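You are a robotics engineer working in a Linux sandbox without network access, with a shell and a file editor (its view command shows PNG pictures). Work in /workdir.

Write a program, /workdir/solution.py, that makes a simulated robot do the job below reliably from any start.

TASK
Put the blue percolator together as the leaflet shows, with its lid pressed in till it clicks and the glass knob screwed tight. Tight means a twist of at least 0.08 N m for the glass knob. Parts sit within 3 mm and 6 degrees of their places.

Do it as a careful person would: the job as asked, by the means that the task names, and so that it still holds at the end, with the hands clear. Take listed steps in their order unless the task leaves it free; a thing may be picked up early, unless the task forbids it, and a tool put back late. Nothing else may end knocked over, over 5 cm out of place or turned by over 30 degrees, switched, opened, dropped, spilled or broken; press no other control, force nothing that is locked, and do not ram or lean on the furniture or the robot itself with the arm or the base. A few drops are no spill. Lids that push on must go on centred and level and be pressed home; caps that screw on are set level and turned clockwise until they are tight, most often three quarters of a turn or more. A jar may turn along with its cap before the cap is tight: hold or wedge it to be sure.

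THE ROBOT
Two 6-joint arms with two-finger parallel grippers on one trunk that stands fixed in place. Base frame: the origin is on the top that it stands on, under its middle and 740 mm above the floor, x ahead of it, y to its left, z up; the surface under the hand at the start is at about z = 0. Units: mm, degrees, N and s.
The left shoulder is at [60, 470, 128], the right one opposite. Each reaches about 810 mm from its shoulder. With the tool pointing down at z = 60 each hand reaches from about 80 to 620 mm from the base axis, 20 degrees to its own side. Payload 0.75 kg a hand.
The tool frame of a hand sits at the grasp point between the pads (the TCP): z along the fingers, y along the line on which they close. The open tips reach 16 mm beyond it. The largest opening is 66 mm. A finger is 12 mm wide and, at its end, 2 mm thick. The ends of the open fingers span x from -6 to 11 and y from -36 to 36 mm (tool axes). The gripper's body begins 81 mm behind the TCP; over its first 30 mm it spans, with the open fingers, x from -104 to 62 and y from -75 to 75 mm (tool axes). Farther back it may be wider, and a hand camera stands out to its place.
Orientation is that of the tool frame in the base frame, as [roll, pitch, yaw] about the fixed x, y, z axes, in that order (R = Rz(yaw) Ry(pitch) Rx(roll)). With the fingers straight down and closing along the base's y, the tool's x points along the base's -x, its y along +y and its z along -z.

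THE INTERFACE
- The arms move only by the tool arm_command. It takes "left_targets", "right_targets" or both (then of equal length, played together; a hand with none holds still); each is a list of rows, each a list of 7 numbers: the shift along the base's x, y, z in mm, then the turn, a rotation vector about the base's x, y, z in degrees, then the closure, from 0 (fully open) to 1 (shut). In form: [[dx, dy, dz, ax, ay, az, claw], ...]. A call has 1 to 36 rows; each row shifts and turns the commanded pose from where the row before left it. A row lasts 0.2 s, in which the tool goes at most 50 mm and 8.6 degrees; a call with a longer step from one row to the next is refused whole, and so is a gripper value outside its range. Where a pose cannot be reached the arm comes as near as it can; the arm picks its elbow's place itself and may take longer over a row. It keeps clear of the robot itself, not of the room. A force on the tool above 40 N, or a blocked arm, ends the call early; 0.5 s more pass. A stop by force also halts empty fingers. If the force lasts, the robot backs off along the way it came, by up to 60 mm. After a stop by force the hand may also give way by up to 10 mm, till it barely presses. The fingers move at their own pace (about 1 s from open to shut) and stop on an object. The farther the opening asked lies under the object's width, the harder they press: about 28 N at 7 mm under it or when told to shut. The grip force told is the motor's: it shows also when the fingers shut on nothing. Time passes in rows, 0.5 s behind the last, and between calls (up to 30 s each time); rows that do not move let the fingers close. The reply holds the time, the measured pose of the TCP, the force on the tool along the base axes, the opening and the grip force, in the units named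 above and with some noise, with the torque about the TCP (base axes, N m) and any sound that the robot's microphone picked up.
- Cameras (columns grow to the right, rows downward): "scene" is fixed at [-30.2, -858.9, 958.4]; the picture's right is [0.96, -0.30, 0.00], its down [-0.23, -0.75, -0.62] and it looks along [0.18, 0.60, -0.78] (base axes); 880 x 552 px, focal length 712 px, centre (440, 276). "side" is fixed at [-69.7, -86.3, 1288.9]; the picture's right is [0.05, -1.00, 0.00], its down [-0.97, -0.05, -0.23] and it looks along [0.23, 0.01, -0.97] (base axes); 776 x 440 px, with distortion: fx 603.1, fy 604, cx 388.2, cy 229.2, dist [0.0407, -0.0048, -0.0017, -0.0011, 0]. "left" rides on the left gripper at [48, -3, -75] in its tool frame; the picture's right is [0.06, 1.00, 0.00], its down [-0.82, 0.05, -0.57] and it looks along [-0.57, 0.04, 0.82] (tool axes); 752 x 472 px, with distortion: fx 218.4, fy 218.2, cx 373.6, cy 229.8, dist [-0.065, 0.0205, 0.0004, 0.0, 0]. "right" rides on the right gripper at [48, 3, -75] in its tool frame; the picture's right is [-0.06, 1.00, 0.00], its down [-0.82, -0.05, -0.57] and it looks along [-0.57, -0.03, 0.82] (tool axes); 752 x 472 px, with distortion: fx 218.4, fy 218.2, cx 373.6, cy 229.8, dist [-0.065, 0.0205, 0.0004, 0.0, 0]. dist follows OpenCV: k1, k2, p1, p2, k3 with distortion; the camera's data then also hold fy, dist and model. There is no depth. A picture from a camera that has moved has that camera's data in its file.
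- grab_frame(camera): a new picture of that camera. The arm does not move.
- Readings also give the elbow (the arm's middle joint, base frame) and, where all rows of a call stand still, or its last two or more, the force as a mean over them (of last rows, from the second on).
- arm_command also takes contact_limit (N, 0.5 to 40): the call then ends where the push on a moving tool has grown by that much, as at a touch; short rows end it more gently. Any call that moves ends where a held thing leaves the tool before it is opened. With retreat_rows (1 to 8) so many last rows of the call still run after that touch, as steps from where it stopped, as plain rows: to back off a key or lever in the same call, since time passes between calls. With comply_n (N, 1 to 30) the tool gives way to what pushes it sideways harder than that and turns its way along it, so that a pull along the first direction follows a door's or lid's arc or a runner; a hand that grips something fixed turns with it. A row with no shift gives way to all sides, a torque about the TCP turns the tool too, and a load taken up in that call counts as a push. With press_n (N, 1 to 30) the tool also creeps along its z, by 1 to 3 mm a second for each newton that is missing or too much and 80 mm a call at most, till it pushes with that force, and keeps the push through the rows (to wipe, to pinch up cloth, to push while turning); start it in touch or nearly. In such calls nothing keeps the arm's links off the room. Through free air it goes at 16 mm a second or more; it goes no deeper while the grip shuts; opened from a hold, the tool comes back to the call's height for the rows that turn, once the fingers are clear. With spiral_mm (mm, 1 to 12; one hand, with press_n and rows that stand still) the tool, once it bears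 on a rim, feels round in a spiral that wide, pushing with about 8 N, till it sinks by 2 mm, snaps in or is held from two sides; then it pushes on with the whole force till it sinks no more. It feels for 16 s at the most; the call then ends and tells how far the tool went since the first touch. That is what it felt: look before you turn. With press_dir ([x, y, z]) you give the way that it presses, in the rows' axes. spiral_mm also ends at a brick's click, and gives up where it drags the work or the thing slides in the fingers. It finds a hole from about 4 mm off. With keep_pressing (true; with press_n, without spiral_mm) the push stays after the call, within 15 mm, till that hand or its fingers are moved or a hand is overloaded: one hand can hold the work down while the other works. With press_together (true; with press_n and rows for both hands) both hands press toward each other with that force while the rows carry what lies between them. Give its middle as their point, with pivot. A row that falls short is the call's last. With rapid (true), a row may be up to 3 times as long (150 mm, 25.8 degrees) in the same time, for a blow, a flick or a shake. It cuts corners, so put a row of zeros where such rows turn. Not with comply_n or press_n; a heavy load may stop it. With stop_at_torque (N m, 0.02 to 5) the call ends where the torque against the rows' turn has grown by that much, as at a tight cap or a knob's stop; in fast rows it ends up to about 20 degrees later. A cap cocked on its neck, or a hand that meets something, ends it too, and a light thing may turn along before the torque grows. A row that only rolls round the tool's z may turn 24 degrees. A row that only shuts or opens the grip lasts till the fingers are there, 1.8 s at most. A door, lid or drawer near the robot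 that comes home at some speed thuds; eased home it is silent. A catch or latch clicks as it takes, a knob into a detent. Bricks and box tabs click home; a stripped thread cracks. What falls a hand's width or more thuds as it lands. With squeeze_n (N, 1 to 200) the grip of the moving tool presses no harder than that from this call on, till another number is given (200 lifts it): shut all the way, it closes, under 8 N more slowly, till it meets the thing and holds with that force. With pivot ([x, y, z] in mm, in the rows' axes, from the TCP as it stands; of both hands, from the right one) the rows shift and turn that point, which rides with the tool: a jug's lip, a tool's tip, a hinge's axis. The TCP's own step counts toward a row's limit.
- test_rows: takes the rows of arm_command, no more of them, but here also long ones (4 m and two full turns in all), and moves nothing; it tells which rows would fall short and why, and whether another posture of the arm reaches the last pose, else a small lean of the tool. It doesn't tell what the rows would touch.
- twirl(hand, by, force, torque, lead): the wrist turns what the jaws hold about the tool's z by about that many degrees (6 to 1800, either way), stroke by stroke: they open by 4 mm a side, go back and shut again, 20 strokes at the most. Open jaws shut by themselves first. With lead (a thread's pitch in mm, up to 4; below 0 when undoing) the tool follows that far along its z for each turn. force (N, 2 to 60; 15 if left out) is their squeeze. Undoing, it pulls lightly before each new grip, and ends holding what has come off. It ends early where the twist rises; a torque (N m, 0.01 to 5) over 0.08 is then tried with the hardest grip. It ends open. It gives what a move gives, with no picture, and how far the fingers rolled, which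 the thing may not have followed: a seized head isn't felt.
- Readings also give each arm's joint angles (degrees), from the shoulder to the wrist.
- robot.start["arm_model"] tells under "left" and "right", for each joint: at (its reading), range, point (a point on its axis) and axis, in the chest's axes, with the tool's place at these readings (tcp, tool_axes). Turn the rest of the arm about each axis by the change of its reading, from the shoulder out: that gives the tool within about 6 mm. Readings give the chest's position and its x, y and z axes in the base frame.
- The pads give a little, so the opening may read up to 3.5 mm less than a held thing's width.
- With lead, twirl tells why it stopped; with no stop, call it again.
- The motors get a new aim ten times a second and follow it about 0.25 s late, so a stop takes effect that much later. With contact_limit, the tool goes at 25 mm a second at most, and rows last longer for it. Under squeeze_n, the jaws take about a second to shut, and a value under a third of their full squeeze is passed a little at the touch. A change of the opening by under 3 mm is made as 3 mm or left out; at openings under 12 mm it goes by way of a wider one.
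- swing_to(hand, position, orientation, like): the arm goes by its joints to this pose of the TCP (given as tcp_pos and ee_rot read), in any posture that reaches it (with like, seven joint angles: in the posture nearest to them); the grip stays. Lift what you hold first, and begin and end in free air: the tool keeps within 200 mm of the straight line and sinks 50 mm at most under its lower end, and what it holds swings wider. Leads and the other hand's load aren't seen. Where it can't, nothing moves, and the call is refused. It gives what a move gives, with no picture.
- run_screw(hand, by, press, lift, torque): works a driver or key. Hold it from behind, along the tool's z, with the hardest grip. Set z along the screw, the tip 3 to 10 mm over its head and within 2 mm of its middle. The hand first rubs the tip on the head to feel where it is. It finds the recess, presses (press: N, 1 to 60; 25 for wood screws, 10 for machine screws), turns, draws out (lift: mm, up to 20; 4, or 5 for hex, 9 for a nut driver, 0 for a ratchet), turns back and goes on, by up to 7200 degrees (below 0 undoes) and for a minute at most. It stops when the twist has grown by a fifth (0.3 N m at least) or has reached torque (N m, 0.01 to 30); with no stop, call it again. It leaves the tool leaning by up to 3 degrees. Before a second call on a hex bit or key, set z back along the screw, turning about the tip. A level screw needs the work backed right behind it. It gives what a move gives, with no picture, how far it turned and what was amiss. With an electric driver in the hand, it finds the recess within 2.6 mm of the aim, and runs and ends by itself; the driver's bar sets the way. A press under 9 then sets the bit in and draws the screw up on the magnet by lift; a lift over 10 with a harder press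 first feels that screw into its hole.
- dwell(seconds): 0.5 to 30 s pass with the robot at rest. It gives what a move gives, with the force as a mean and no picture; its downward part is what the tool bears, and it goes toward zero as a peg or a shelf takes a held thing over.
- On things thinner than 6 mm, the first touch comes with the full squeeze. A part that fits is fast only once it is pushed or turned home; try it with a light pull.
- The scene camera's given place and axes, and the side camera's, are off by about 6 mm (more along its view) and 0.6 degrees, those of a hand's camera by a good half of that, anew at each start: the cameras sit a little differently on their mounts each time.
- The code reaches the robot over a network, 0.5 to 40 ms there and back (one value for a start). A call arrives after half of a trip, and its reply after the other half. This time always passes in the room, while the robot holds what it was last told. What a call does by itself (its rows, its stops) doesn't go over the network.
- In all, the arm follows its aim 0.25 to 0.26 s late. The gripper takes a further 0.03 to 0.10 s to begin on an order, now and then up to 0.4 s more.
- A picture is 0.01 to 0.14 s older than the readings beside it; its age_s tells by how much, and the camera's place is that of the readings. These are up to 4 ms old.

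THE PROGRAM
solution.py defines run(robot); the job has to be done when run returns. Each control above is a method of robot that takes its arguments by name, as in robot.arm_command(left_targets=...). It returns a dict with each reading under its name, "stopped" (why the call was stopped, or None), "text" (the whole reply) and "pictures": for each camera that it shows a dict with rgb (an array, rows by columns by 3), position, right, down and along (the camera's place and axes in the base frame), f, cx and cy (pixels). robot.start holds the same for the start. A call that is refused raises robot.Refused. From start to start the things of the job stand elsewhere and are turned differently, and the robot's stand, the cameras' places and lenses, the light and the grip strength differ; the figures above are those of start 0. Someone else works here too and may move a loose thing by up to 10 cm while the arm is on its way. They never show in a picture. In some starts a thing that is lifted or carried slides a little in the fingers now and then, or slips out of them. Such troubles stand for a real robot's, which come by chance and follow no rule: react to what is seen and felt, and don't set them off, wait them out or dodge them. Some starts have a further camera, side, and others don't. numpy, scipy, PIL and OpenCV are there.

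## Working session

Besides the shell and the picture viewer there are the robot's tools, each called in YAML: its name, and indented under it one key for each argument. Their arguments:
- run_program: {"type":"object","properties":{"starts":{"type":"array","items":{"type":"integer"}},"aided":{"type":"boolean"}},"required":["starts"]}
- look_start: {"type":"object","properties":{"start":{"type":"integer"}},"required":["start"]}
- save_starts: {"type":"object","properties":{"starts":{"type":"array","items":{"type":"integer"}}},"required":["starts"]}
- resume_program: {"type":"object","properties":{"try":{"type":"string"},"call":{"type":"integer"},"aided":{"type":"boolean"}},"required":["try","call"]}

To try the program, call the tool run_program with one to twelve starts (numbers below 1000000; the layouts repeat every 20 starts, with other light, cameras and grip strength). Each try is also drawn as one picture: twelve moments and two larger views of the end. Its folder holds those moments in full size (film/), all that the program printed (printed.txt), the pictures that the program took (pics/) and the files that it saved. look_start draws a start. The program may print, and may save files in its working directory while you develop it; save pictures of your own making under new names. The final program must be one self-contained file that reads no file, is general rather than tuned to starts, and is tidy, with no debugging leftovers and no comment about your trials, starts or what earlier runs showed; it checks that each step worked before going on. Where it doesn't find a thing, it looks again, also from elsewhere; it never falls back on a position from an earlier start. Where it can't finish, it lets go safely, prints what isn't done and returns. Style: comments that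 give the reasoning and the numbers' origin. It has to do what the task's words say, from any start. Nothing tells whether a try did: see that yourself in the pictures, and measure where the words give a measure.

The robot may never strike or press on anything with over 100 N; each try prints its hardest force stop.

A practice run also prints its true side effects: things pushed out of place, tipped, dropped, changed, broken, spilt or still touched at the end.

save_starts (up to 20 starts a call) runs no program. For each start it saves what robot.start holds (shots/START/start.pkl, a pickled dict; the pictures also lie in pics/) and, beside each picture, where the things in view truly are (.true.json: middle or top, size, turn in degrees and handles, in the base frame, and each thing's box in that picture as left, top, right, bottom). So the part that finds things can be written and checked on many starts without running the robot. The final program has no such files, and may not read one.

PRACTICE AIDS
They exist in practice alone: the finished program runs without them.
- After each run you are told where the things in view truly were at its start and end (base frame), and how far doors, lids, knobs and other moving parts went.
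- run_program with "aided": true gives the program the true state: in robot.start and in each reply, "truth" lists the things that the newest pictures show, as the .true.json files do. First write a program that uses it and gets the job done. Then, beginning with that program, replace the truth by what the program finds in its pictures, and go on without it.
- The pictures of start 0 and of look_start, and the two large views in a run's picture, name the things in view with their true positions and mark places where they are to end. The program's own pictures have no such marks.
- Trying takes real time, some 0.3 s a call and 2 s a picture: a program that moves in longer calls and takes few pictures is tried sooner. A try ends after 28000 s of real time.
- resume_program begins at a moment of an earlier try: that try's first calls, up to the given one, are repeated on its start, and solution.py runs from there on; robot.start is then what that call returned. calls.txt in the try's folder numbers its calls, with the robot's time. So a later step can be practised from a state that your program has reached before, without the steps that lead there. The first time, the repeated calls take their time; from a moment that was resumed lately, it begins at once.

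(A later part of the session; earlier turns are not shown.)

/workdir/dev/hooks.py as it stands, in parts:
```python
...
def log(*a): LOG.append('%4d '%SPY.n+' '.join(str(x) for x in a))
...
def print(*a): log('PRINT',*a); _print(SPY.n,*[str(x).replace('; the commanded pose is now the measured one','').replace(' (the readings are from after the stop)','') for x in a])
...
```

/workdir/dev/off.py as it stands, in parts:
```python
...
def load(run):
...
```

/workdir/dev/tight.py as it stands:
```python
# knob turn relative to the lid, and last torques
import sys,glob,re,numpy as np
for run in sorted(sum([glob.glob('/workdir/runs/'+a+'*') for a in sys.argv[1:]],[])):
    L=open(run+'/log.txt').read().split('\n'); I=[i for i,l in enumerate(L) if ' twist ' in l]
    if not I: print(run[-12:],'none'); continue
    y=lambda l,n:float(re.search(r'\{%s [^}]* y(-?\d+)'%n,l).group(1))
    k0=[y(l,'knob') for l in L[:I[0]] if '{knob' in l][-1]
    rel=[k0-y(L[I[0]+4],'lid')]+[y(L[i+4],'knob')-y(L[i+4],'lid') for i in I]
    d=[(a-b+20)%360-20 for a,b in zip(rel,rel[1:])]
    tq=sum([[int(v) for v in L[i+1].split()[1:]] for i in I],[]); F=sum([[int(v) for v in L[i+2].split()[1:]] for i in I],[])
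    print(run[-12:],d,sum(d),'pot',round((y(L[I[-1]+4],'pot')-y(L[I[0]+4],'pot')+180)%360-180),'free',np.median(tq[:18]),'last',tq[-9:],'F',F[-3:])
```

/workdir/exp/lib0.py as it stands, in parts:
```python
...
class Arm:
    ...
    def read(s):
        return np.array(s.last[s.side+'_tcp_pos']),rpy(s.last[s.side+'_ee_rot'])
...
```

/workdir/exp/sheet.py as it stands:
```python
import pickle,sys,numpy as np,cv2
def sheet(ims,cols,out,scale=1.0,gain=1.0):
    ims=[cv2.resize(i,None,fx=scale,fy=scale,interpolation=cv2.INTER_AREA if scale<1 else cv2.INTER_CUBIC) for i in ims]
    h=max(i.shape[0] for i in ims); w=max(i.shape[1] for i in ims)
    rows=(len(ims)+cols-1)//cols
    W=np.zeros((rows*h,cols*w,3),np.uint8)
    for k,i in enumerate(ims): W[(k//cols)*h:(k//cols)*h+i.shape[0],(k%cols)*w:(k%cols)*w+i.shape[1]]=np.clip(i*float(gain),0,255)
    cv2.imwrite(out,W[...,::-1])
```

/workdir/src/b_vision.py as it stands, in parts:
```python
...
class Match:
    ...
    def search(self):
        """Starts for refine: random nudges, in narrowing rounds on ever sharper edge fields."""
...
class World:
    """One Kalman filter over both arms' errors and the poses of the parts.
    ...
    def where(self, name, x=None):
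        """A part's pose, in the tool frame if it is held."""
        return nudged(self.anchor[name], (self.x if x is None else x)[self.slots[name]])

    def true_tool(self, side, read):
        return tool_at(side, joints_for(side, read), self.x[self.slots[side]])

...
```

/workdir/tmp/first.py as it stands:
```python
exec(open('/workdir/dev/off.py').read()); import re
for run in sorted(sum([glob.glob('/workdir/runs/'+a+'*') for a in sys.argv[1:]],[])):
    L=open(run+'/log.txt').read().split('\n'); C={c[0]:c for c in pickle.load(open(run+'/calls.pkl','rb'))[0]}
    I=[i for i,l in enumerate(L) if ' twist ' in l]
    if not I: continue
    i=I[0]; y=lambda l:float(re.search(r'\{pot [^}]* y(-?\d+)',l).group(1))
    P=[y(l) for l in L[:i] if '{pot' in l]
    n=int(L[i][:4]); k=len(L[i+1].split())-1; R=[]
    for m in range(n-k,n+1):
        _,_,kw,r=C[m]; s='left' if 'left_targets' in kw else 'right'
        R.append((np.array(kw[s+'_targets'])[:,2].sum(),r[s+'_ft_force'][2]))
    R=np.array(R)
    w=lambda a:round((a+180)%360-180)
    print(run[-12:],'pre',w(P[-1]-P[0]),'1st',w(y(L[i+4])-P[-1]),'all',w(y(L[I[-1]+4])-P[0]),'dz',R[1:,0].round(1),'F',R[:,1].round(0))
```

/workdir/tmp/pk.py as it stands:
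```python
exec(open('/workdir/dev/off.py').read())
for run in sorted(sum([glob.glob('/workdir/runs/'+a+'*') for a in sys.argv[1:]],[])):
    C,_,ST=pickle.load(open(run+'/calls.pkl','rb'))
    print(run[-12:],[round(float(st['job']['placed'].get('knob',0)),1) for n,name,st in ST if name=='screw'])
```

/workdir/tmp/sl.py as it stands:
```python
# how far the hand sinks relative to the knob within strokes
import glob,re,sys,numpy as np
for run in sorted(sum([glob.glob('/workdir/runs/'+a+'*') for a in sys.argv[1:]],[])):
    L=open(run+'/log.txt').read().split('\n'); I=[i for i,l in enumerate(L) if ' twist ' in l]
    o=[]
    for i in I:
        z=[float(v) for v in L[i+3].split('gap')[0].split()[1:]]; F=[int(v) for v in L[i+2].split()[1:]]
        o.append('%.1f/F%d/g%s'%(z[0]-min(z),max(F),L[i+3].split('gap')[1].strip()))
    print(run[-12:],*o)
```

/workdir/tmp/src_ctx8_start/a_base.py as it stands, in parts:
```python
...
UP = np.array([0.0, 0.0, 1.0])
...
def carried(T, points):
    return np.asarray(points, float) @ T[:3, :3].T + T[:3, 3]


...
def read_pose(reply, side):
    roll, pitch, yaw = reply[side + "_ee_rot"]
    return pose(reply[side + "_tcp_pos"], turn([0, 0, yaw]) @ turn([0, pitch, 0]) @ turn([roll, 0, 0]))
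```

run_program:
  starts: [237,302,201,229,230,240,241,242,244,245,246,247]
  aided: true

```text
start 237: the program ran to its end; ended at 499 s after 518 calls; force stops 0; side effects: none; picture: runs/041_start237/film.png
truly, at the start (base frame, mm): percolator pot middle [241.0, -15.0, 68.0], turned -73.0 degrees; pump stem middle [418.0, 225.0, 68.0], turned -64.0 degrees; percolator basket middle [289.0, 308.0, 23.0], turned 160.0 degrees; spreader plate middle [312.0, 197.0, 9.0], turned -142.0 degrees; percolator lid middle [270.0, -218.0, 14.0], turned -100.0 degrees; glass knob middle [267.0, -498.0, 15.0], turned 139.0 degrees; leaflet middle [604.0, -270.0, 133.0], turned -105.0 degrees
truly, at the end (base frame, mm): percolator pot middle [239.0, -13.0, 68.0], turned -77.0 degrees; pump stem middle [239.0, -11.0, 72.0], turned -102.0 degrees; percolator basket middle [238.0, -11.0, 98.0], turned 34.0 degrees; spreader plate middle [239.0, -11.0, 125.0], turned 102.0 degrees; percolator lid middle [239.0, -12.0, 143.0], turned -146.0 degrees; glass knob middle [239.0, -12.0, 165.0], turned -23.0 degrees; leaflet middle [604.0, -270.0, 133.0], turned -105.0 degrees
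124 Setback: the basket isn't where it was.
518 The percolator is put together.
calls 518 t 499.1 real 1582

start 302: the program ran to its end; ended at 634 s after 640 calls; force stops 0; side effects: none; picture: runs/041_start302/film.png
truly, at the start (base frame, mm): percolator pot middle [243.0, 73.0, 68.0], turned -130.0 degrees; pump stem middle [323.0, 421.0, 68.0], turned -153.0 degrees; percolator basket middle [135.0, 313.0, 23.0], turned -32.0 degrees; spreader plate middle [335.0, 255.0, 9.0], turned -148.0 degrees; percolator lid middle [218.0, -280.0, 14.0], turned -125.0 degrees; glass knob middle [321.0, -417.0, 15.0], turned 124.0 degrees; leaflet middle [490.0, -453.0, 133.0], turned -93.0 degrees
truly, at the end (base frame, mm): percolator pot middle [227.0, 70.0, 68.0], turned -118.0 degrees; pump stem middle [229.0, 71.0, 72.0], turned 169.0 degrees; percolator basket middle [229.0, 71.0, 98.0], turned -20.0 degrees; spreader plate middle [229.0, 71.0, 125.0], turned -163.0 degrees; percolator lid middle [228.0, 71.0, 143.0], turned 146.0 degrees; glass knob middle [228.0, 71.0, 165.0], turned -44.0 degrees; leaflet middle [490.0, -453.0, 133.0], turned -93.0 degrees
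63 Setback: the left arm stopped: stopped in row 9 (left hand): the held thing left the tool.
378 Setback: the knob isn't where it was.
640 The percolator is put together.
calls 640 t 634.5 real 1854

start 201: the program ran to its end; ended at 483 s after 487 calls; force stops 0; side effects: none; picture: runs/041_start201/film.png
truly, at the start (base frame, mm): percolator pot middle [218.0, 18.0, 68.0], turned -13.0 degrees; pump stem middle [310.0, 141.0, 68.0], turned 179.0 degrees; percolator basket middle [-4.0, 146.0, 23.0], turned 174.0 degrees; spreader plate middle [431.0, 187.0, 9.0], turned 47.0 degrees; percolator lid middle [47.0, -140.0, 14.0], turned -171.0 degrees; glass knob middle [191.0, -487.0, 15.0], turned 156.0 degrees; leaflet middle [398.0, -383.0, 133.0], turned -91.0 degrees
truly, at the end (base frame, mm): percolator pot middle [207.0, 13.0, 68.0], turned -7.0 degrees; pump stem middle [206.0, 13.0, 72.0], turned 161.0 degrees; percolator basket middle [205.0, 13.0, 98.0], turned -142.0 degrees; spreader plate middle [205.0, 13.0, 125.0], turned -14.0 degrees; percolator lid middle [205.0, 14.0, 143.0], turned 67.0 degrees; glass knob middle [205.0, 14.0, 165.0], turned 31.0 degrees; leaflet middle [398.0, -383.0, 133.0], turned -91.0 degrees
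487 The percolator is put together.
calls 487 t 483.4 real 1487

start 229: the program ran to its end; ended at 538 s after 551 calls; force stops 0; side effects: none; picture: runs/041_start229/film.png
truly, at the start (base frame, mm): percolator pot middle [317.0, -129.0, 68.0], turned -90.0 degrees; pump stem middle [212.0, 162.0, 68.0], turned -179.0 degrees; percolator basket middle [39.0, 110.0, 23.0], turned 40.0 degrees; spreader plate middle [336.0, 328.0, 9.0], turned -34.0 degrees; percolator lid middle [126.0, -183.0, 14.0], turned 138.0 degrees; glass knob middle [332.0, -545.0, 15.0], turned -39.0 degrees; leaflet middle [562.0, -371.0, 133.0], turned -86.0 degrees
truly, at the end (base frame, mm): percolator pot middle [319.0, -127.0, 68.0], turned -93.0 degrees; pump stem middle [319.0, -125.0, 72.0], turned 150.0 degrees; percolator basket middle [320.0, -124.0, 98.0], turned -48.0 degrees; spreader plate middle [320.0, -125.0, 125.0], turned -110.0 degrees; percolator lid middle [319.0, -125.0, 143.0], turned 110.0 degrees; glass knob middle [319.0, -125.0, 165.0], turned 175.0 degrees; leaflet middle [562.0, -371.0, 133.0], turned -86.0 degrees
551 The percolator is put together.
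calls 551 t 537.5 real 1578

start 230: the program ran to its end; ended at 542 s after 537 calls; force stops 0; side effects: none; picture: runs/041_start230/film.png
truly, at the start (base frame, mm): percolator pot middle [257.0, -58.0, 68.0], turned 174.0 degrees; pump stem middle [61.0, -92.0, 68.0], turned 41.0 degrees; percolator basket middle [170.0, 154.0, 23.0], turned -31.0 degrees; spreader plate middle [281.0, 164.0, 9.0], turned -145.0 degrees; percolator lid middle [39.0, -307.0, 14.0], turned 55.0 degrees; glass knob middle [200.0, -516.0, 15.0], turned 136.0 degrees; leaflet middle [413.0, -463.0, 133.0], turned -99.0 degrees
truly, at the end (base frame, mm): percolator pot middle [257.0, -60.0, 68.0], turned 164.0 degrees; pump stem middle [258.0, -60.0, 72.0], turned 18.0 degrees; percolator basket middle [258.0, -60.0, 98.0], turned -83.0 degrees; spreader plate middle [258.0, -60.0, 125.0], turned 55.0 degrees; percolator lid middle [258.0, -61.0, 143.0], turned 7.0 degrees; glass knob middle [258.0, -61.0, 165.0], turned -2.0 degrees; leaflet middle [414.0, -463.0, 133.0], turned -99.0 degrees
123 Setback: the basket isn't where it was.
537 The percolator is put together.
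calls 537 t 541.5 real 1644

start 240: the program ran to its end; ended at 651 s after 629 calls; force stops 0; side effects: none; picture: runs/041_start240/film.png
truly, at the start (base frame, mm): percolator pot middle [270.0, -100.0, 68.0], turned 17.0 degrees; pump stem middle [85.0, -50.0, 68.0], turned 91.0 degrees; percolator basket middle [4.0, 141.0, 23.0], turned -179.0 degrees; spreader plate middle [118.0, 247.0, 9.0], turned -97.0 degrees; percolator lid middle [179.0, -320.0, 14.0], turned 18.0 degrees; glass knob middle [232.0, -505.0, 15.0], turned 30.0 degrees; leaflet middle [453.0, -439.0, 133.0], turned -71.0 degrees
truly, at the end (base frame, mm): percolator pot middle [271.0, -99.0, 68.0], turned 14.0 degrees; pump stem middle [269.0, -100.0, 72.0], turned 63.0 degrees; percolator basket middle [269.0, -101.0, 98.0], turned 113.0 degrees; spreader plate middle [269.0, -101.0, 125.0], turned -123.0 degrees; percolator lid middle [269.0, -100.0, 143.0], turned 16.0 degrees; glass knob middle [269.0, -100.0, 165.0], turned -113.0 degrees; leaflet middle [453.0, -439.0, 133.0], turned -71.0 degrees
203 Setback: the right arm stopped: stopped in row 4 (right hand): the held thing left the tool.
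236 Setback: the basket isn't where it was.
629 The percolator is put together.
calls 629 t 650.7 real 1826

start 241: the program ran to its end; ended at 612 s after 647 calls; force stops 0; side effects: none; picture: runs/041_start241/film.png
truly, at the start (base frame, mm): percolator pot middle [218.0, 18.0, 68.0], turned -13.0 degrees; pump stem middle [310.0, 141.0, 68.0], turned 179.0 degrees; percolator basket middle [-4.0, 146.0, 23.0], turned 174.0 degrees; spreader plate middle [431.0, 187.0, 9.0], turned 47.0 degrees; percolator lid middle [47.0, -140.0, 14.0], turned -171.0 degrees; glass knob middle [191.0, -487.0, 15.0], turned 156.0 degrees; leaflet middle [398.0, -383.0, 133.0], turned -91.0 degrees
truly, at the end (base frame, mm): percolator pot middle [216.0, 11.0, 68.0], turned -16.0 degrees; pump stem middle [215.0, 11.0, 72.0], turned 155.0 degrees; percolator basket middle [215.0, 11.0, 98.0], turned -157.0 degrees; spreader plate middle [215.0, 11.0, 125.0], turned -35.0 degrees; percolator lid middle [215.0, 11.0, 143.0], turned 58.0 degrees; glass knob middle [215.0, 11.0, 165.0], turned -80.0 degrees; leaflet middle [398.0, -383.0, 133.0], turned -91.0 degrees
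647 The percolator is put together.
calls 647 t 612.5 real 1854

start 242: the program ran to its end; ended at 563 s after 563 calls; force stops 0; side effects: none; picture: runs/041_start242/film.png
truly, at the start (base frame, mm): percolator pot middle [243.0, 73.0, 68.0], turned -130.0 degrees; pump stem middle [323.0, 421.0, 68.0], turned -153.0 degrees; percolator basket middle [135.0, 313.0, 23.0], turned -32.0 degrees; spreader plate middle [335.0, 255.0, 9.0], turned -148.0 degrees; percolator lid middle [218.0, -280.0, 14.0], turned -125.0 degrees; glass knob middle [321.0, -417.0, 15.0], turned 124.0 degrees; leaflet middle [490.0, -453.0, 133.0], turned -93.0 degrees
truly, at the end (base frame, mm): percolator pot middle [236.0, 70.0, 68.0], turned -126.0 degrees; pump stem middle [238.0, 71.0, 72.0], turned 162.0 degrees; percolator basket middle [238.0, 71.0, 98.0], turned -28.0 degrees; spreader plate middle [239.0, 72.0, 125.0], turned -169.0 degrees; percolator lid middle [237.0, 72.0, 143.0], turned 145.0 degrees; glass knob middle [237.0, 72.0, 165.0], turned 121.0 degrees; leaflet middle [490.0, -453.0, 133.0], turned -93.0 degrees
133 Setback: the left arm stopped: stopped in row 3 (left hand): the held thing left the tool.
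563 The percolator is put together.
calls 563 t 562.8 real 1655

start 244: the program ran to its end; ended at 618 s after 606 calls; force stops 0; side effects: none; picture: runs/041_start244/film.png
truly, at the start (base frame, mm): percolator pot middle [205.0, -159.0, 68.0], turned 16.0 degrees; pump stem middle [375.0, -122.0, 68.0], turned 6.0 degrees; percolator basket middle [285.0, 358.0, 23.0], turned -92.0 degrees; spreader plate middle [491.0, 231.0, 9.0], turned -21.0 degrees; percolator lid middle [332.0, -397.0, 14.0], turned 104.0 degrees; glass knob middle [200.0, -427.0, 15.0], turned 48.0 degrees; leaflet middle [596.0, -386.0, 133.0], turned -101.0 degrees
truly, at the end (base frame, mm): percolator pot middle [207.0, -162.0, 68.0], turned 18.0 degrees; pump stem middle [205.0, -162.0, 72.0], turned 24.0 degrees; percolator basket middle [205.0, -162.0, 98.0], turned -147.0 degrees; spreader plate middle [205.0, -162.0, 125.0], turned -54.0 degrees; percolator lid middle [206.0, -162.0, 143.0], turned 155.0 degrees; glass knob middle [206.0, -162.0, 165.0], turned -112.0 degrees; leaflet middle [596.0, -386.0, 133.0], turned -101.0 degrees
164 Setback: the basket isn't where it was.
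606 The percolator is put together.
calls 606 t 617.7 real 1731

start 245: the program ran to its end; ended at 529 s after 536 calls; force stops 0; side effects: none; picture: runs/041_start245/film.png
truly, at the start (base frame, mm): percolator pot middle [217.0, -224.0, 68.0], turned -23.0 degrees; pump stem middle [210.0, -53.0, 68.0], turned 167.0 degrees; percolator basket middle [117.0, 188.0, 23.0], turned -128.0 degrees; spreader plate middle [470.0, 175.0, 9.0], turned -34.0 degrees; percolator lid middle [357.0, -664.0, 14.0], turned -23.0 degrees; glass knob middle [325.0, -439.0, 15.0], turned -7.0 degrees
truly, at the end (base frame, mm): percolator pot middle [215.0, -221.0, 68.0], turned -28.0 degrees; pump stem middle [214.0, -219.0, 72.0], turned 155.0 degrees; percolator basket middle [214.0, -218.0, 98.0], turned -131.0 degrees; spreader plate middle [214.0, -218.0, 125.0], turned -61.0 degrees; percolator lid middle [213.0, -220.0, 143.0], turned 64.0 degrees; glass knob middle [213.0, -220.0, 165.0], turned -174.0 degrees; leaflet middle [614.0, -342.0, 133.0], turned -101.0 degrees
536 The percolator is put together.
calls 536 t 529.3 real 1551

start 246: the program ran to its end; ended at 575 s after 561 calls; force stops 0; side effects: none; picture: runs/041_start246/film.png
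truly, at the start (base frame, mm): percolator pot middle [281.0, -113.0, 68.0], turned -101.0 degrees; pump stem middle [144.0, 78.0, 68.0], turned 38.0 degrees; percolator basket middle [325.0, 86.0, 23.0], turned -67.0 degrees; spreader plate middle [88.0, 252.0, 9.0], turned -134.0 degrees; percolator lid middle [284.0, -434.0, 14.0], turned 124.0 degrees; glass knob middle [261.0, -276.0, 15.0], turned 177.0 degrees; leaflet middle [505.0, -477.0, 133.0], turned -105.0 degrees
truly, at the end (base frame, mm): percolator pot middle [285.0, -116.0, 68.0], turned -119.0 degrees; pump stem middle [286.0, -115.0, 72.0], turned -5.0 degrees; percolator basket middle [286.0, -115.0, 98.0], turned -153.0 degrees; spreader plate middle [286.0, -115.0, 125.0], turned -162.0 degrees; percolator lid middle [286.0, -115.0, 143.0], turned 153.0 degrees; glass knob middle [286.0, -115.0, 165.0], turned 102.0 degrees; leaflet middle [505.0, -477.0, 133.0], turned -105.0 degrees
561 The percolator is put together.
calls 561 t 574.9 real 1650

start 247: the program ran to its end; ended at 535 s after 528 calls; force stops 0; side effects: none; picture: runs/041_start247/film.png
truly, at the start (base frame, mm): percolator pot middle [237.0, -69.0, 68.0], turned 171.0 degrees; pump stem middle [285.0, 125.0, 68.0], turned -57.0 degrees; percolator basket middle [274.0, 253.0, 23.0], turned 164.0 degrees; spreader plate middle [294.0, 385.0, 9.0], turned -90.0 degrees; percolator lid middle [280.0, -218.0, 14.0], turned 105.0 degrees; glass knob middle [414.0, -372.0, 15.0], turned 98.0 degrees; leaflet middle [684.0, -300.0, 133.0], turned -81.0 degrees
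truly, at the end (base frame, mm): percolator pot middle [235.0, -67.0, 68.0], turned 166.0 degrees; pump stem middle [236.0, -68.0, 72.0], turned -103.0 degrees; percolator basket middle [236.0, -68.0, 98.0], turned -2.0 degrees; spreader plate middle [237.0, -68.0, 125.0], turned 77.0 degrees; percolator lid middle [236.0, -68.0, 143.0], turned 145.0 degrees; glass knob middle [236.0, -68.0, 165.0], turned -68.0 degrees
528 The percolator is put together.
calls 528 t 535.4 real 1601
```

```bash
cd /workdir; python3 dev/tight.py 041; python3 tmp/first.py 041; python3 tmp/sl.py 041; python3 tmp/pk.py 041; grep -n -B3 -A4 ' twist ' runs/041_start241/log.txt | cut -c1-190 | head -70
```

```text
041_start201 [89.0, 234.0, 38.0] 361.0 pot 9 free -0.5 last [-2, 0, -4, -7, 15, 14, 16, 13, 34] F [13, 13, 12]
041_start229 [89.0, 235.0, 36.0] 360.0 pot -3 free -0.5 last [-6, 7, 6, 8, 18, 15, 12, 13, 33] F [12, 11, 14]
041_start230 [90.0, 238.0, 33.0] 361.0 pot -8 free 0.0 last [-3, 1, 11, 12, 21, 16, 13, 14, 32] F [10, 9, 13]
041_start237 [89.0, 239.0, 40.0, 7.0] 375.0 pot -2 free -1.5 last [-2, -3, -3, 2, 0, 20, 15, 14, 26] F [15, 15, 10]
041_start240 [88.0, 239.0, 32.0] 359.0 pot -3 free 5.0 last [-1, 2, 0, -1, 5, 7, 15, 16, 39] F [10, 11, 15]
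041_start241 [90.0, 243.0, 34.0, 41.0, 38.0, 19.0] 465.0 pot -1 free 1.0 last [3, -4, 15, 11, 15, 14, 15, 15, 25] F [13, 13, 9]
041_start242 [89.0, 239.0, 32.0] 360.0 pot 3 free 3.0 last [-3, -6, 8, 9, 15, 19, 17, 18, 15] F [9, 9, 9]
041_start244 [90.0, 235.0, 36.0] 361.0 pot 2 free 2.5 last [9, 17, 16, 17, 16, 22, 21, 15, 18] F [15, 15, 14]
041_start245 [89.0, 238.0, 33.0] 360.0 pot -4 free 3.0 last [6, 4, 5, -2, 0, 6, 15, 16, 34] F [15, 15, 15]
041_start246 [92.0, 238.0, 39.0] 369.0 pot -4 free 2.5 last [-3, 3, 2, 7, 11, 19, 14, 22, 15] F [14, 14, 14]
041_start247 [90.0, 237.0, 32.0] 359.0 pot -5 free 1.0 last [0, 0, 10, 7, 14, 19, 14, 18, 18] F [11, 12, 11]
041_start302 [88.0, 238.0, 54.0, 39.0, 29.0] 448.0 pot 11 free 2.5 last [-7, -2, 4, 15, 19, 13, 15, 10, 25] F [9, 9, 10]
041_start201 pre -1 1st -1 all 7 dz [-1.6 -1.6 -1.6 -1.5  0.8 -1.5 -1.5 -1.5 -0.2 -1.5 -1.3 -0.6] F [ 9. 11. 13. 13. 14.  0.  2.  5. 10.  5.  6.  8. 10.]
041_start229 pre 0 1st 0 all -3 dz [-2.   0.9  0.3 -1.4 -0.5 -0.7 -0.7] F [10. 14. 11.  5.  8.  8.  8.  6.]
041_start230 pre 0 1st -1 all -9 dz [-2.  -2.  -2.   0.7 -1.5 -1.5 -0.7 -0.5 -0.4 -0.5] F [ 8.  9. 10. 12.  2.  4.  7.  8.  8.  8. 10.]
041_start237 pre 0 1st -2 all -4 dz [-2.   1.   0.3 -1.5 -1.5 -0.3 -1.3 -1.1 -1.3] F [11. 13. 11.  2.  3.  9.  5.  6.  5. 10.]
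041_start240 pre 0 1st 0 all -3 dz [-1.3 -1.3 -1.4 -1.4  0.8 -1.1 -0.6 -0.6 -0.6 -0.3] F [10. 11. 13. 13. 14.  7.  8.  8.  8.  9. 11.]
041_start241 pre -2 1st 0 all -3 dz [-2.  -2.  -2.  -2.  -2.   0.8 -1.5  0.6 -1.5 -1.5 -1.4 -0.1 -0.7] F [ 9. 10. 11. 13. 13. 14.  4. 13.  5.  4.  6. 10.  8.  7.]
041_start242 pre 1 1st 0 all 4 dz [-2.   0.9 -0.1 -1.5 -1.1 -0.4 -0.3] F [12. 14. 10.  5.  7.  9.  9. 10.]
041_start244 pre 0 1st 0 all 2 dz [-2.  -2.   0.8  0.5 -0.9 -0.6 -0.5 -0.3] F [10. 11. 14. 11.  6.  7.  7.  8.  9.]
041_start245 pre 0 1st 0 all -4 dz [-2.  -2.  -2.   0.8  0.1 -0.7 -0.   0.   0.2] F [ 9. 11. 12. 16. 11.  8. 10. 10. 11.  9.]
041_start246 pre -1 1st -13 all -18 dz [-2.   0.7  0.2  0.  -0.7  0.3 -0.3] F [10. 13. 11. 11.  8. 12.  9. 10.]
041_start247 pre 0 1st 0 all -5 dz [-2.  -2.  -2.   0.8  0.8 -1.1  0.8 -0.9  0.7] F [10. 10. 13. 16. 14.  7. 14.  8. 13. 10.]
041_start302 pre 1 1st 0 all 12 dz [-2.  -2.  -2.   0.8 -0.5 -1.2 -0.9  0.2 -0.8] F [ 9. 11. 12. 14.  8.  6.  6. 10.  7. 10.]
041_start201 1.2/F14/g31.4 3.4/F17/g31.2 0.8/F15/g30.8
041_start229 0.6/F14/g32.1 3.4/F16/g31.0 0.6/F14/g31.0
041_start230 1.4/F12/g32.2 3.6/F16/g31.3 0.4/F13/g31.7
041_start237 0.3/F13/g31.7 4.4/F17/g31.1 0.3/F15/g31.1 0.5/F16/g30.8
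041_start240 1.0/F14/g31.5 3.2/F16/g30.4 1.1/F15/g30.7
041_start241 0.4/F14/g31.4 3.7/F17/g31.0 0.4/F15/g31.2 0.5/F14/g31.5 0.5/F13/g31.4 0.2/F14/g30.6
041_start242 0.7/F14/g32.2 3.4/F14/g31.6 0.3/F15/g31.1
041_start244 0.7/F14/g32.3 3.0/F15/g31.5 0.8/F15/g31.5
041_start245 1.4/F16/g31.5 3.2/F14/g31.1 0.9/F15/g30.9
041_start246 1.3/F13/g32.4 3.0/F15/g31.4 0.8/F14/g31.4
041_start247 1.1/F16/g31.9 3.2/F16/g30.8 0.9/F17/g30.8
041_start302 0.2/F14/g32.0 3.1/F17/g30.4 0.8/F13/g30.4 0.3/F16/g31.0 0.3/F14/g31.4
041_start201 [155.5, 152.5, 149.7]
041_start229 [155.5, 153.2, 150.3]
041_start230 [155.5, 152.6, 149.7]
041_start237 [155.5, 152.6, 149.0, 148.3]
041_start240 [155.5, 153.1, 150.0]
041_start241 [155.5, 156.1, 152.2, 151.7, 151.1, 150.7]
041_start242 [155.5, 154.2, 151.6]
041_start244 [155.5, 152.9, 149.9]
041_start245 [155.5, 153.0, 150.0]
041_start246 [155.5, 152.7, 149.9]
041_start247 [155.5, 152.5, 149.6]
041_start302 [155.5, 156.6, 154.4, 153.7, 153.3]
123- 430   lower False 8 calls [-0.9 -0.1 -7.9] F 9.1 drag 4.4
124- 430 screw
125- 435   lower False 5 calls [ 0.  -0.4 -4.6] F 13.9 drag 4.4
126: 443   twist False 
127-        tq 0 3 0 -2 1 3 1 3 6 3 3 7 3 
128-        Fz 10 11 13 13 14 4 13 5 4 6 10 8 7 
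129-        z  180.0 180.0 180.0 180.0 180.0 180.2 180.2 179.7 179.8 179.8 179.9 179.9 179.6 gap 31.4
130- 444     {knob [221.0, 13.0] t2 y-63 z156.0} {lid [216.0, 14.0] t0 y61 z129.0} {pot [217.0, 13.0] t0 y-15 z0.0}
--
135- 464   lower True 3 calls [-0.  -0.  -0.4] F 3.9 drag 4.1
136- 466   look lid 0.91/76/s0 
137- 476   lower False 9 calls [  0.3   0.4 -10.8] F 15.0 drag 4.1
138: 492   twist False 
139-        tq -2 -3 -1 0 -1 -2 3 -2 1 3 7 0 4 2 5 4 4 -2 6 6 3 7 3 -1 5 
140-        Fz 4 6 7 8 11 11 13 13 15 5 8 13 7 9 9 8 9 12 11 9 9 17 9 17 12 
141-        z  188.4 188.0 188.0 188.0 187.9 188.0 188.0 187.8 187.8 187.9 187.6 187.2 187.3 187.1 186.9 186.6 186.3 186.2 186.3 186.1 185.6 185.3 185.1 184.9 184.7 gap 31.0
142- 493     {knob [215.0, 10.0] t0 y58 z152.0} {lid [215.0, 10.0] t0 y65 z129.0} {pot [217.0, 10.0] t0 y-11 z0.0}
--
147- 514   lower True 3 calls [-0.4 -0.8  1.7] F 3.0 drag 4.7
148- 516   look lid 0.91/75/s0 
149- 525   lower False 8 calls [ 0.1  0.1 -6.6] F 14.1 drag 4.7
150: 530   twist False 
151-        tq 3 -2 -4 -1 -3 0 -4 -2 1 -3 3 2 -1 
152-        Fz 4 6 7 8 10 11 12 14 4 9 10 11 15 
153-        z  183.8 183.8 183.8 183.8 183.8 183.7 183.7 183.7 183.6 183.6 183.6 183.5 183.4 gap 31.2
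154- 531     {knob [216.0, 12.0] t0 y22 z151.0} {lid [216.0, 12.0] t0 y63 z129.0} {pot [218.0, 12.0] t0 y-12 z0.0}
--
159- 552   lower True 2 calls [-0.   0.5  0.1] F 3.0 drag 4.8
160- 554   look lid 0.91/76/s0 
161- 563   lower False 8 calls [ 0.1  0.1 -6.2] F 14.5 drag 4.8
162: 568   twist False 
163-        tq 0 -2 -2 -5 -1 -3 -4 -7 0 5 5 2 -1 
164-        Fz 4 7 7 9 10 10 14 14 9 7 10 14 12 
165-        z  183.4 183.4 183.4 183.3 183.4 183.3 183.3 183.3 183.5 183.4 183.4 183.4 182.9 gap 31.5
166- 569     {knob [216.0, 13.0] t0 y-18 z151.0} {lid [216.0, 13.0] t0 y64 z129.0} {pot [218.0, 12.0] t0 y-12 z0.0}
--
171- 589   lower True 2 calls [ 0.4 -0.3  0.5] F 1.7 drag 4.0
172- 591   look lid 0.92/74/s0 
173- 599   lower False 7 calls [ 0.8  0.4 -6.2] F 13.1 drag 4.0
174: 604   twist False 
175-        tq -1 -4 1 -3 1 -2 -5 2 3 5 4 5 
176-        Fz 5 7 8 10 11 12 13 10 7 10 8 10 
177-        z  183.4 183.3 183.5 183.5 183.5 183.5 183.4 183.4 183.1 183.1 183.0 182.9 gap 31.4
178- 605     {knob [215.0, 13.0] t0 y-57 z151.0} {lid [215.0, 13.0] t0 y63 z129.0} {pot [217.0, 12.0] t0 y-13 z0.0}
--
183- 624   lower True 4 calls [ 0.7 -0.6  1.4] F 2.3 drag 3.8
184- 626   look lid 0.87/74/s0 
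185- 635   lower False 8 calls [-0.   0.2 -4.9] F 13.7 drag 3.8
186: 642   twist True 
187-        tq -1 -8 -8 -5 -1 -8 3 -4 15 11 15 14 15 15 25 
188-        Fz 3 6 8 9 10 12 12 14 7 7 12 13 13 13 9 
189-        z  182.2 182.2 182.2 182.2 182.2 182.1 182.1 182.1 182.3 182.2 182.0 182.0 182.0 182.0 182.0 gap 30.6
190- 643     {knob [215.0, 11.0] t0 y-80 z150.0} {lid [215.0, 11.0] t0 y59 z129.0} {pot [216.0, 11.0] t0 y-16 z0.0}
```

```bash
cd /workdir && cat > tmp/perch.py <<'E'
import glob,re,sys,numpy as np
for run in sorted(sum([glob.glob('/workdir/runs/'+a+'*') for a in sys.argv[1:]],[])):
    try: L=open(run+'/log.txt').read().split('\n')
    except Exception: continue
    I=[i for i,l in enumerate(L) if ' twist ' in l]
    if not I: continue
    i=I[0]; s=max(k for k in range(i) if L[k].endswith(' screw'))
    xy=lambda l,n:np.array(eval(re.search(r'\{%s (\[[^\]]*\])'%n,l).group(1)))
    y=lambda l,n:float(re.search(r'\{%s [^}]* y(-?\d+)'%n,l).group(1))
    k0=[y(l,'knob') for l in L[:i] if '{knob' in l][-1]; l0=[y(l,'lid') for l in L[:i] if '{lid' in l][-1]
    rel=[k0-l0]+[y(L[i+4],'knob')-y(L[i+4],'lid') for i in I]
    tot=sum((a-b+20)%360-20 for a,b in zip(rel,rel[1:]))
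    m=re.search(r'\[(.*)\]',L[s-1]); h=-float(m.group(1).split()[2])-7 if m else np.nan
    lk=[l for l in L[:s] if '| hand' in l][-1]
    print(run[-12:],[l for l in L[:s] if ' fit ' in l][-1].split()[2][0],'h %.1f'%h,'tot %d'%tot,'*' if tot>370 else ' ',xy(L[i+4],'knob')-xy(L[i+4],'lid'),re.search(r'\{knob [^}]* z([\d.]+)',L[i+4]).group(1),re.sub(r'\s+',' ',lk.split('| hand')[1].split('{')[0]),re.search(r' t\d+',lk.split('{')[1]).group(0))
E
python3 tmp/perch.py 030 033 034 036 041
```

```text
030_start200 r h -1.4 tot 360   [0. 0.] 153.0  [ 3.8 -0.1 23.4] lean [0.2 0. ] gap 31.6   t1
030_start201 r h -0.2 tot 360   [0. 0.] 153.0  [ 4.4 -0.2 26. ] lean [0.3 1.4] gap 31.4   t3
030_start202 l h -0.5 tot 357   [0. 0.] 153.0  [ 3.2 0.1 23.5] lean [ 0.8 -0.5] gap 32.3   t2
030_start203 l h -1.4 tot 350   [0. 0.] 153.0  [ 4. -0.1 23.2] lean [0.8 0.7] gap 31.9   t2
030_start204 r h -1.7 tot 361   [0. 0.] 153.0  [ 3.9 0. 24.8] lean [-0.6 -0.4] gap 32.5   t1
030_start205 r h 0.9 tot 350   [0. 0.] 153.0  [ 5.1 0.1 26.4] lean [ 1.8 -0.4] gap 30.9   t2
030_start206 r h -1.6 tot 360   [0. 0.] 153.0  [ 5.4 -0.1 24.1] lean [-2.4 -0.3] gap 32.4   t1
030_start207 r h 1.5 tot 384 * [-1.  0.] 153.0  [ 4. -0.4 25.7] lean [-0.7 1.9] gap 32.0   t2
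030_start208 r h 0.9 tot 376 * [0. 0.] 153.0  [ 3.8 0.1 24.7] lean [-0.5 -0.3] gap 32.3   t1
030_start209 r h -1.9 tot 353   [0. 0.] 153.0  [ 4.8 -0.1 24. ] lean [-2.3 -0. ] gap 32.1   t1
030_start210 r h -2.0 tot 349   [0. 0.] 153.0  [ 4.4 -0.1 24.6] lean [-2.7 -0.2] gap 32.3   t2
030_start211 r h -1.2 tot 352   [0. 0.] 153.0  [ 3.4 0. 24.4] lean [0.9 0.1] gap 32.1   t1
033_start206 r h 1.5 tot 408 * [0. 0.] 154.0  [ 3.2 -0.1 24.6] lean [ 0.9 -0.1] gap 32.4   t1
033_start214 r h -1.0 tot 359   [0. 0.] 153.0  [ 3. 0. 23.9] lean [2.1 0.5] gap 32.5   t2
033_start216 r h -0.9 tot 360   [0. 0.] 153.0  [ 4.9 -0.3 24.4] lean [-1. 0.3] gap 32.3   t1
033_start220 r h 0.6 tot 360   [0. 0.] 153.0  [ 3.8 -0.2 24. ] lean [0.4 0.4] gap 31.6   t2
033_start222 l h -0.5 tot 359   [0. 0.] 153.0  [ 5.3 0.1 25.5] lean [-0.2 -0.1] gap 32.2   t1
033_start224 r h -1.2 tot 361   [0. 0.] 153.0  [ 2.8 0. 23.2] lean [ 1.8 -0.8] gap 32.2   t1
033_start225 r h -1.2 tot 362   [0. 0.] 153.0  [ 4.6 -0.1 24.2] lean [ 1.1 -0.7] gap 32.2   t1
033_start226 r h -0.5 tot 360   [0. 0.] 153.0  [ 3.8 0. 22.9] lean [1.6 0.5] gap 32.5   t2
033_start227 r h -0.6 tot 394 * [0. 0.] 154.0  [ 3.6 -0.2 24.7] lean [0.6 2.2] gap 32.0   t2
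033_start228 r h -1.3 tot 361   [0. 0.] 153.0  [ 4.6 -0.5 25.4] lean [1.4 2.7] gap 32.2   t3
/033_start64 r h -1.5 tot 360   [0. 0.] 153.0  [ 5.1 -0.2 24.7] lean [-1.7 0.2] gap 32.2   t3
/033_start82 l h -0.1 tot 361   [0. 0.] 153.0  [ 3.9 0.2 22.6] lean [-0.9 0.1] gap 32.3   t2
034_start229 r h -0.8 tot 361   [0. 0.] 153.0  [ 3.2 0.1 23.9] lean [ 2.2 -1.2] gap 32.2   t2
034_start230 r h -1.3 tot 358   [0. 0.] 153.0  [ 4.1 0. 24.6] lean [-0.1 0.3] gap 32.3   t1
034_start231 r h -0.7 tot 360   [-1.  0.] 153.0  [ 4.5 0.2 23.2] lean [-1. -0.7] gap 31.9   t2
034_start232 r h -1.1 tot 359   [0. 0.] 153.0  [ 3.2 -0.1 24.1] lean [ 0.7 -0.1] gap 31.7   t1
034_start233 r h -0.8 tot 361   [0. 0.] 153.0  [ 3.7 0.1 24.2] lean [-0.8 -0.3] gap 32.2   t1
034_start234 r h -1.3 tot 361   [0. 0.] 153.0  [ 3.8 -0.1 23.8] lean [-1.3 -0.2] gap 32.5   t1
034_start235 r h -1.7 tot 360   [0. 0.] 153.0  [ 3.7 0. 24.1] lean [0.7 0.4] gap 31.7   t0
034_start236 r h -1.0 tot 356   [0. 0.] 153.0  [ 2.5 -0.3 23.7] lean [0.9 0.7] gap 32.4   t3
034_start237 r h -1.8 tot 359   [0. 0.] 154.0  [ 3.1 0.2 23.9] lean [ 1.1 -0.8] gap 31.7   t1
034_start238 r h -1.3 tot 360   [0. 0.] 153.0  [ 3.3 -0.2 24.1] lean [0.2 1.2] gap 32.4   t2
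034_start239 r h 1.5 tot 445 * [0. 0.] 154.0  [ 4.6 0.1 24.7] lean [-1. 0.1] gap 32.1   t2
034_start243 l h -0.9 tot 351   [0. 0.] 153.0  [ 4. -0.3 23.2] lean [1.2 2.2] gap 32.3   t2
036_start302 l h -0.6 tot 360   [0. 0.] 153.0  [ 2.4 0.1 26. ] lean [-0. 0.6] gap 31.4   t2
036_start307 r h -1.2 tot 359   [0. 0.] 153.0  [ 3.7 -0.2 23.9] lean [0.2 1. ] gap 32.0   t1
036_start310 r h -1.5 tot 360   [0. 0.] 153.0  [ 4.2 -0.2 23.6] lean [1. 1.9] gap 31.7   t2
041_start201 r h -1.8 tot 359   [0. 0.] 153.0  [ 4.1 0.3 24.3] lean [-0. -1.] gap 31.4   t0
041_start229 r h -1.0 tot 360   [0. 0.] 153.0  [ 3.6 0. 23.7] lean [ 0.7 -1.2] gap 32.2   t1
041_start230 r h -1.4 tot 361   [0. 0.] 153.0  [ 3.9 -0.2 24.9] lean [-0.9 0.3] gap 32.2   t1
041_start237 r h -1.7 tot 374 * [0. 0.] 153.0  [ 3.4 0.3 24.2] lean [ 0.9 -1.3] gap 31.7   t1
041_start240 r h -1.2 tot 359   [0. 0.] 153.0  [ 3.5 -0.3 23. ] lean [0.9 1.3] gap 31.7   t2
041_start241 r h 0.9 tot 465 * [ 5. -1.] 156.0  [ 4.5 -0.2 24.1] lean [-0.3 0.8] gap 31.4   t2
041_start242 l h -0.2 tot 360   [0. 0.] 153.0  [ 4.4 0. 25.2] lean [ 1.2 -0.2] gap 32.2   t2
041_start244 r h -0.6 tot 361   [0. 0.] 153.0  [ 4.2 0.2 24.4] lean [ 0. -2.2] gap 32.5   t1
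041_start245 r h -0.7 tot 361   [0. 0.] 153.0  [ 4.2 0. 25. ] lean [ 1.5 -0.7] gap 31.5   t1
041_start246 r h -1.7 tot 356   [0. 0.] 153.0  [ 5.4 0. 25.7] lean [-5.4 0. ] gap 32.4   t4
041_start247 r h -2.0 tot 359   [0. 0.] 153.0  [ 3.5 -0. 24. ] lean [-2.2 0. ] gap 31.9   t1
041_start302 l h 1.3 tot 448 * [ 5. -1.] 157.0  [ 4.4 -0.1 24.1] lean [-0.9 0.2] gap 32.0   t1
```

```bash
cd /workdir && cat > tmp/perch2.py <<'E'
exec(open('/workdir/dev/off.py').read()); import re
np.set_printoptions(precision=1,suppress=True,linewidth=200,sign=' ',floatmode='fixed')
for run in sorted(sum([glob.glob('/workdir/runs/'+a+'*') for a in sys.argv[1:]],[])):
    C,SH,ST=pickle.load(open(run+'/calls.pkl','rb')); C={c[0]:c for c in C}
    n,_,st=[s for s in ST if s[1]=='screw'][0]
    W=World(); W.__dict__.update(st['world']); side=W.holder['knob']; hold=W.where('knob')
    mouth=carried(W.where('lid'),28*UP); pot=W.where('pot')[:3,3]
    sh=[s for s in SH if s[0]<=n][-1]; T=sh[6]
    tool=lambda k:W.true_tool(side,read_pose(C[k][3],side))
    R=tool(n)[:2,:2].T
    est=(tool(sh[0]-1)@hold); e=carried(est,15*UP)[:2]-carried(W.where('lid'),14*UP)[:2]
    tru=np.array(T['knob']['centre'][:2])-T['lid']['centre'][:2]
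    P=np.array([(tool(k)@hold)[:3,3]-mouth for k in range(sh[0]+1,n+1)])
    h=P[-1,2]; k=np.argmax(P[:,2]<max(h+0.6,0.3))
    print(run[-12:],'*' if h+mouth[2]-155.5>.3 else ' ','h %.1f'%h,'mouthz %.1f'%mouth[2],'pot-mouth',R@(pot-mouth)[:2],'at rim',R@P[k,:2],'true-est',R@(tru-e),'sum',R@(P[k,:2]+tru-e))
E
python3 tmp/perch2.py 030 033 034 036 041
```

```text
030_start200   h -2.8 mouthz 156.9 pot-mouth [ 0.4 -0.4] at rim [ 0.6  0.2] true-est [ 0.9  0.7] sum [ 1.5  0.9]
030_start201   h -2.1 mouthz 157.4 pot-mouth [ 0.3  0.4] at rim [-1.0 -0.2] true-est [ 1.0 -0.3] sum [ 0.0 -0.5]
030_start202   h -3.0 mouthz 158.0 pot-mouth [-0.3  0.1] at rim [-0.6  0.2] true-est [-0.9 -0.1] sum [-1.4  0.0]
030_start203   h -3.2 mouthz 157.2 pot-mouth [ 1.3 -0.6] at rim [-0.2 -0.1] true-est [ 0.1  0.2] sum [-0.1  0.1]
030_start204   h -2.2 mouthz 156.0 pot-mouth [-0.5 -0.2] at rim [-0.5 -0.1] true-est [ 0.4 -0.7] sum [-0.1 -0.8]
030_start205 * h -0.1 mouthz 156.5 pot-mouth [ 0.3 -0.5] at rim [ 0.8  0.1] true-est [-1.4 -0.2] sum [-0.6 -0.1]
030_start206   h -3.0 mouthz 156.9 pot-mouth [-0.5  0.1] at rim [-0.9  0.3] true-est [ 1.4 -1.1] sum [ 0.5 -0.8]
030_start207 * h 1.0 mouthz 156.0 pot-mouth [ 1.3 -1.2] at rim [ 2.6 -1.9] true-est [ 0.2 -0.4] sum [ 2.8 -2.3]
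030_start208 * h 0.2 mouthz 156.2 pot-mouth [ 0.1 -0.3] at rim [ 1.1 -0.1] true-est [ 0.8 -0.7] sum [ 1.9 -0.8]
030_start209   h -3.0 mouthz 156.6 pot-mouth [ 0.1  0.0] at rim [ 0.2 -0.7] true-est [ 0.3 -0.6] sum [ 0.5 -1.3]
030_start210   h -3.7 mouthz 157.2 pot-mouth [-0.1  0.5] at rim [ 0.3  0.1] true-est [ 1.9 -0.5] sum [ 2.3 -0.4]
030_start211   h -2.9 mouthz 157.2 pot-mouth [-0.2  1.0] at rim [ 0.1  2.1] true-est [ 0.7 -0.7] sum [ 0.8  1.4]
033_start206 * h 0.4 mouthz 156.6 pot-mouth [-0.4 -0.1] at rim [ 0.9  0.9] true-est [-0.1 -0.6] sum [ 0.9  0.3]
033_start214   h -2.6 mouthz 157.1 pot-mouth [ 0.1  0.0] at rim [-0.3  0.7] true-est [ 0.8  0.1] sum [ 0.5  0.8]
033_start216   h -1.7 mouthz 156.3 pot-mouth [-0.3 -0.1] at rim [-0.3  0.4] true-est [ 0.4  0.1] sum [ 0.2  0.5]
033_start220 * h -1.3 mouthz 157.5 pot-mouth [ 0.3 -0.3] at rim [ 0.9 -0.3] true-est [-0.0 -0.4] sum [ 0.9 -0.6]
033_start222   h -2.3 mouthz 157.4 pot-mouth [-1.0 -0.2] at rim [-0.6 -0.3] true-est [ 0.5 -0.9] sum [-0.1 -1.1]
033_start224   h -2.9 mouthz 157.2 pot-mouth [ 0.1  1.8] at rim [-0.3  1.8] true-est [ 1.0 -0.1] sum [ 0.7  1.8]
033_start225   h -2.0 mouthz 156.4 pot-mouth [ 0.8  0.8] at rim [ 1.1  0.8] true-est [ 0.2  0.6] sum [ 1.3  1.4]
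033_start226   h -2.1 mouthz 157.1 pot-mouth [-0.3 -0.5] at rim [-0.7 -0.3] true-est [-0.3 -0.4] sum [-1.0 -0.8]
033_start227   h -1.3 mouthz 156.3 pot-mouth [ 0.6 -0.5] at rim [ 1.4 -1.1] true-est [-0.5 -0.6] sum [ 0.9 -1.7]
033_start228   h -1.8 mouthz 156.1 pot-mouth [ 0.7 -0.8] at rim [ 0.1 -0.1] true-est [ 0.2 -0.7] sum [ 0.3 -0.9]
/033_start64   h -2.6 mouthz 156.7 pot-mouth [-0.5 -0.4] at rim [-0.5  0.1] true-est [-0.1  0.1] sum [-0.5  0.2]
/033_start82   h -1.5 mouthz 156.9 pot-mouth [ 0.2 -0.3] at rim [ 0.1 -0.1] true-est [ 0.3  0.3] sum [ 0.4  0.2]
034_start229   h -1.8 mouthz 156.5 pot-mouth [-0.3  0.1] at rim [ 1.7  1.5] true-est [ 1.0  0.2] sum [ 2.7  1.7]
034_start230   h -2.8 mouthz 157.0 pot-mouth [-0.3 -0.5] at rim [-0.0 -1.6] true-est [ 0.6 -0.4] sum [ 0.6 -2.0]
034_start231   h -2.4 mouthz 157.2 pot-mouth [-0.4 -0.2] at rim [-0.1  0.4] true-est [ 1.0 -0.7] sum [ 0.8 -0.3]
034_start232   h -2.8 mouthz 157.2 pot-mouth [-0.2 -0.3] at rim [-0.6  0.2] true-est [ 0.5 -0.5] sum [-0.1 -0.3]
034_start233   h -1.6 mouthz 156.3 pot-mouth [-0.2 -0.2] at rim [ 0.7 -0.1] true-est [ 0.2  0.3] sum [ 0.9  0.2]
034_start234   h -2.6 mouthz 156.7 pot-mouth [-0.1  0.2] at rim [-0.5  0.5] true-est [ 0.3  0.3] sum [-0.2  0.8]
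034_start235   h -3.3 mouthz 157.1 pot-mouth [-0.8  1.2] at rim [-1.2  1.0] true-est [ 0.9 -0.5] sum [-0.3  0.5]
034_start236   h -2.7 mouthz 157.2 pot-mouth [-0.4  0.1] at rim [-0.5  0.4] true-est [ 0.1 -0.4] sum [-0.4 -0.0]
034_start237   h -2.3 mouthz 156.0 pot-mouth [ 0.5 -0.3] at rim [ 0.7 -0.5] true-est [-0.4 -0.8] sum [ 0.3 -1.3]
034_start238   h -2.2 mouthz 156.4 pot-mouth [-0.5  0.0] at rim [-0.2 -0.6] true-est [-0.1  0.0] sum [-0.3 -0.6]
034_start239 * h 0.5 mouthz 156.5 pot-mouth [ 0.4  1.6] at rim [ 2.0  2.0] true-est [ 0.7  0.1] sum [ 2.8  2.1]
034_start243   h -1.9 mouthz 156.5 pot-mouth [-0.3  0.2] at rim [-0.0  0.1] true-est [ 0.4 -0.0] sum [ 0.4  0.1]
036_start302   h -2.1 mouthz 156.9 pot-mouth [-1.0 -0.3] at rim [-0.8  0.6] true-est [ 1.2 -0.7] sum [ 0.4 -0.0]
036_start307   h -2.2 mouthz 156.5 pot-mouth [ 0.4 -1.2] at rim [-0.5  0.3] true-est [ 1.0 -0.3] sum [ 0.6 -0.0]
036_start310   h -3.0 mouthz 157.0 pot-mouth [-2.6  0.7] at rim [-0.2  0.6] true-est [-0.3 -0.3] sum [-0.5  0.3]
041_start201   h -3.9 mouthz 157.6 pot-mouth [-0.6  1.3] at rim [-0.8  1.0] true-est [ 1.1  0.3] sum [ 0.4  1.3]
041_start229   h -2.0 mouthz 156.5 pot-mouth [ 0.0  0.1] at rim [ 0.1 -0.1] true-est [ 0.6  0.1] sum [ 0.7  0.1]
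041_start230   h -2.3 mouthz 156.5 pot-mouth [-0.3 -0.2] at rim [-0.6  0.0] true-est [ 0.6  0.3] sum [ 0.0  0.3]
041_start237   h -2.1 mouthz 155.9 pot-mouth [ 0.5 -0.6] at rim [-0.1 -0.4] true-est [ 1.2 -0.9] sum [ 1.1 -1.3]
041_start240   h -2.8 mouthz 157.1 pot-mouth [ 0.6 -0.5] at rim [ 0.8 -0.9] true-est [ 1.3 -0.6] sum [ 2.1 -1.6]
041_start241 * h -1.0 mouthz 157.4 pot-mouth [ 1.3  1.8] at rim [ 1.8  2.4] true-est [ 1.2 -0.5] sum [ 3.0  1.9]
041_start242   h -1.8 mouthz 157.1 pot-mouth [-0.6  0.4] at rim [-0.2  0.3] true-est [-0.6  0.7] sum [-0.8  1.0]
041_start244   h -2.2 mouthz 157.1 pot-mouth [ 0.3  1.2] at rim [ 1.0  1.8] true-est [ 0.1 -0.5] sum [ 1.1  1.3]
041_start245   h -1.7 mouthz 156.5 pot-mouth [ 1.0 -0.6] at rim [ 0.3 -0.7] true-est [ 0.2 -0.0] sum [ 0.5 -0.7]
041_start246   h -3.1 mouthz 156.9 pot-mouth [-0.7 -0.3] at rim [-1.4 -0.6] true-est [ 0.8 -0.5] sum [-0.6 -1.1]
041_start247   h -2.7 mouthz 156.1 pot-mouth [-0.2 -0.0] at rim [-0.6  0.3] true-est [ 0.0 -0.2] sum [-0.5  0.1]
041_start302 * h -0.5 mouthz 157.3 pot-mouth [-0.7 -2.2] at rim [ 0.0 -3.4] true-est [ 2.1  0.7] sum [ 2.1 -2.7]
```

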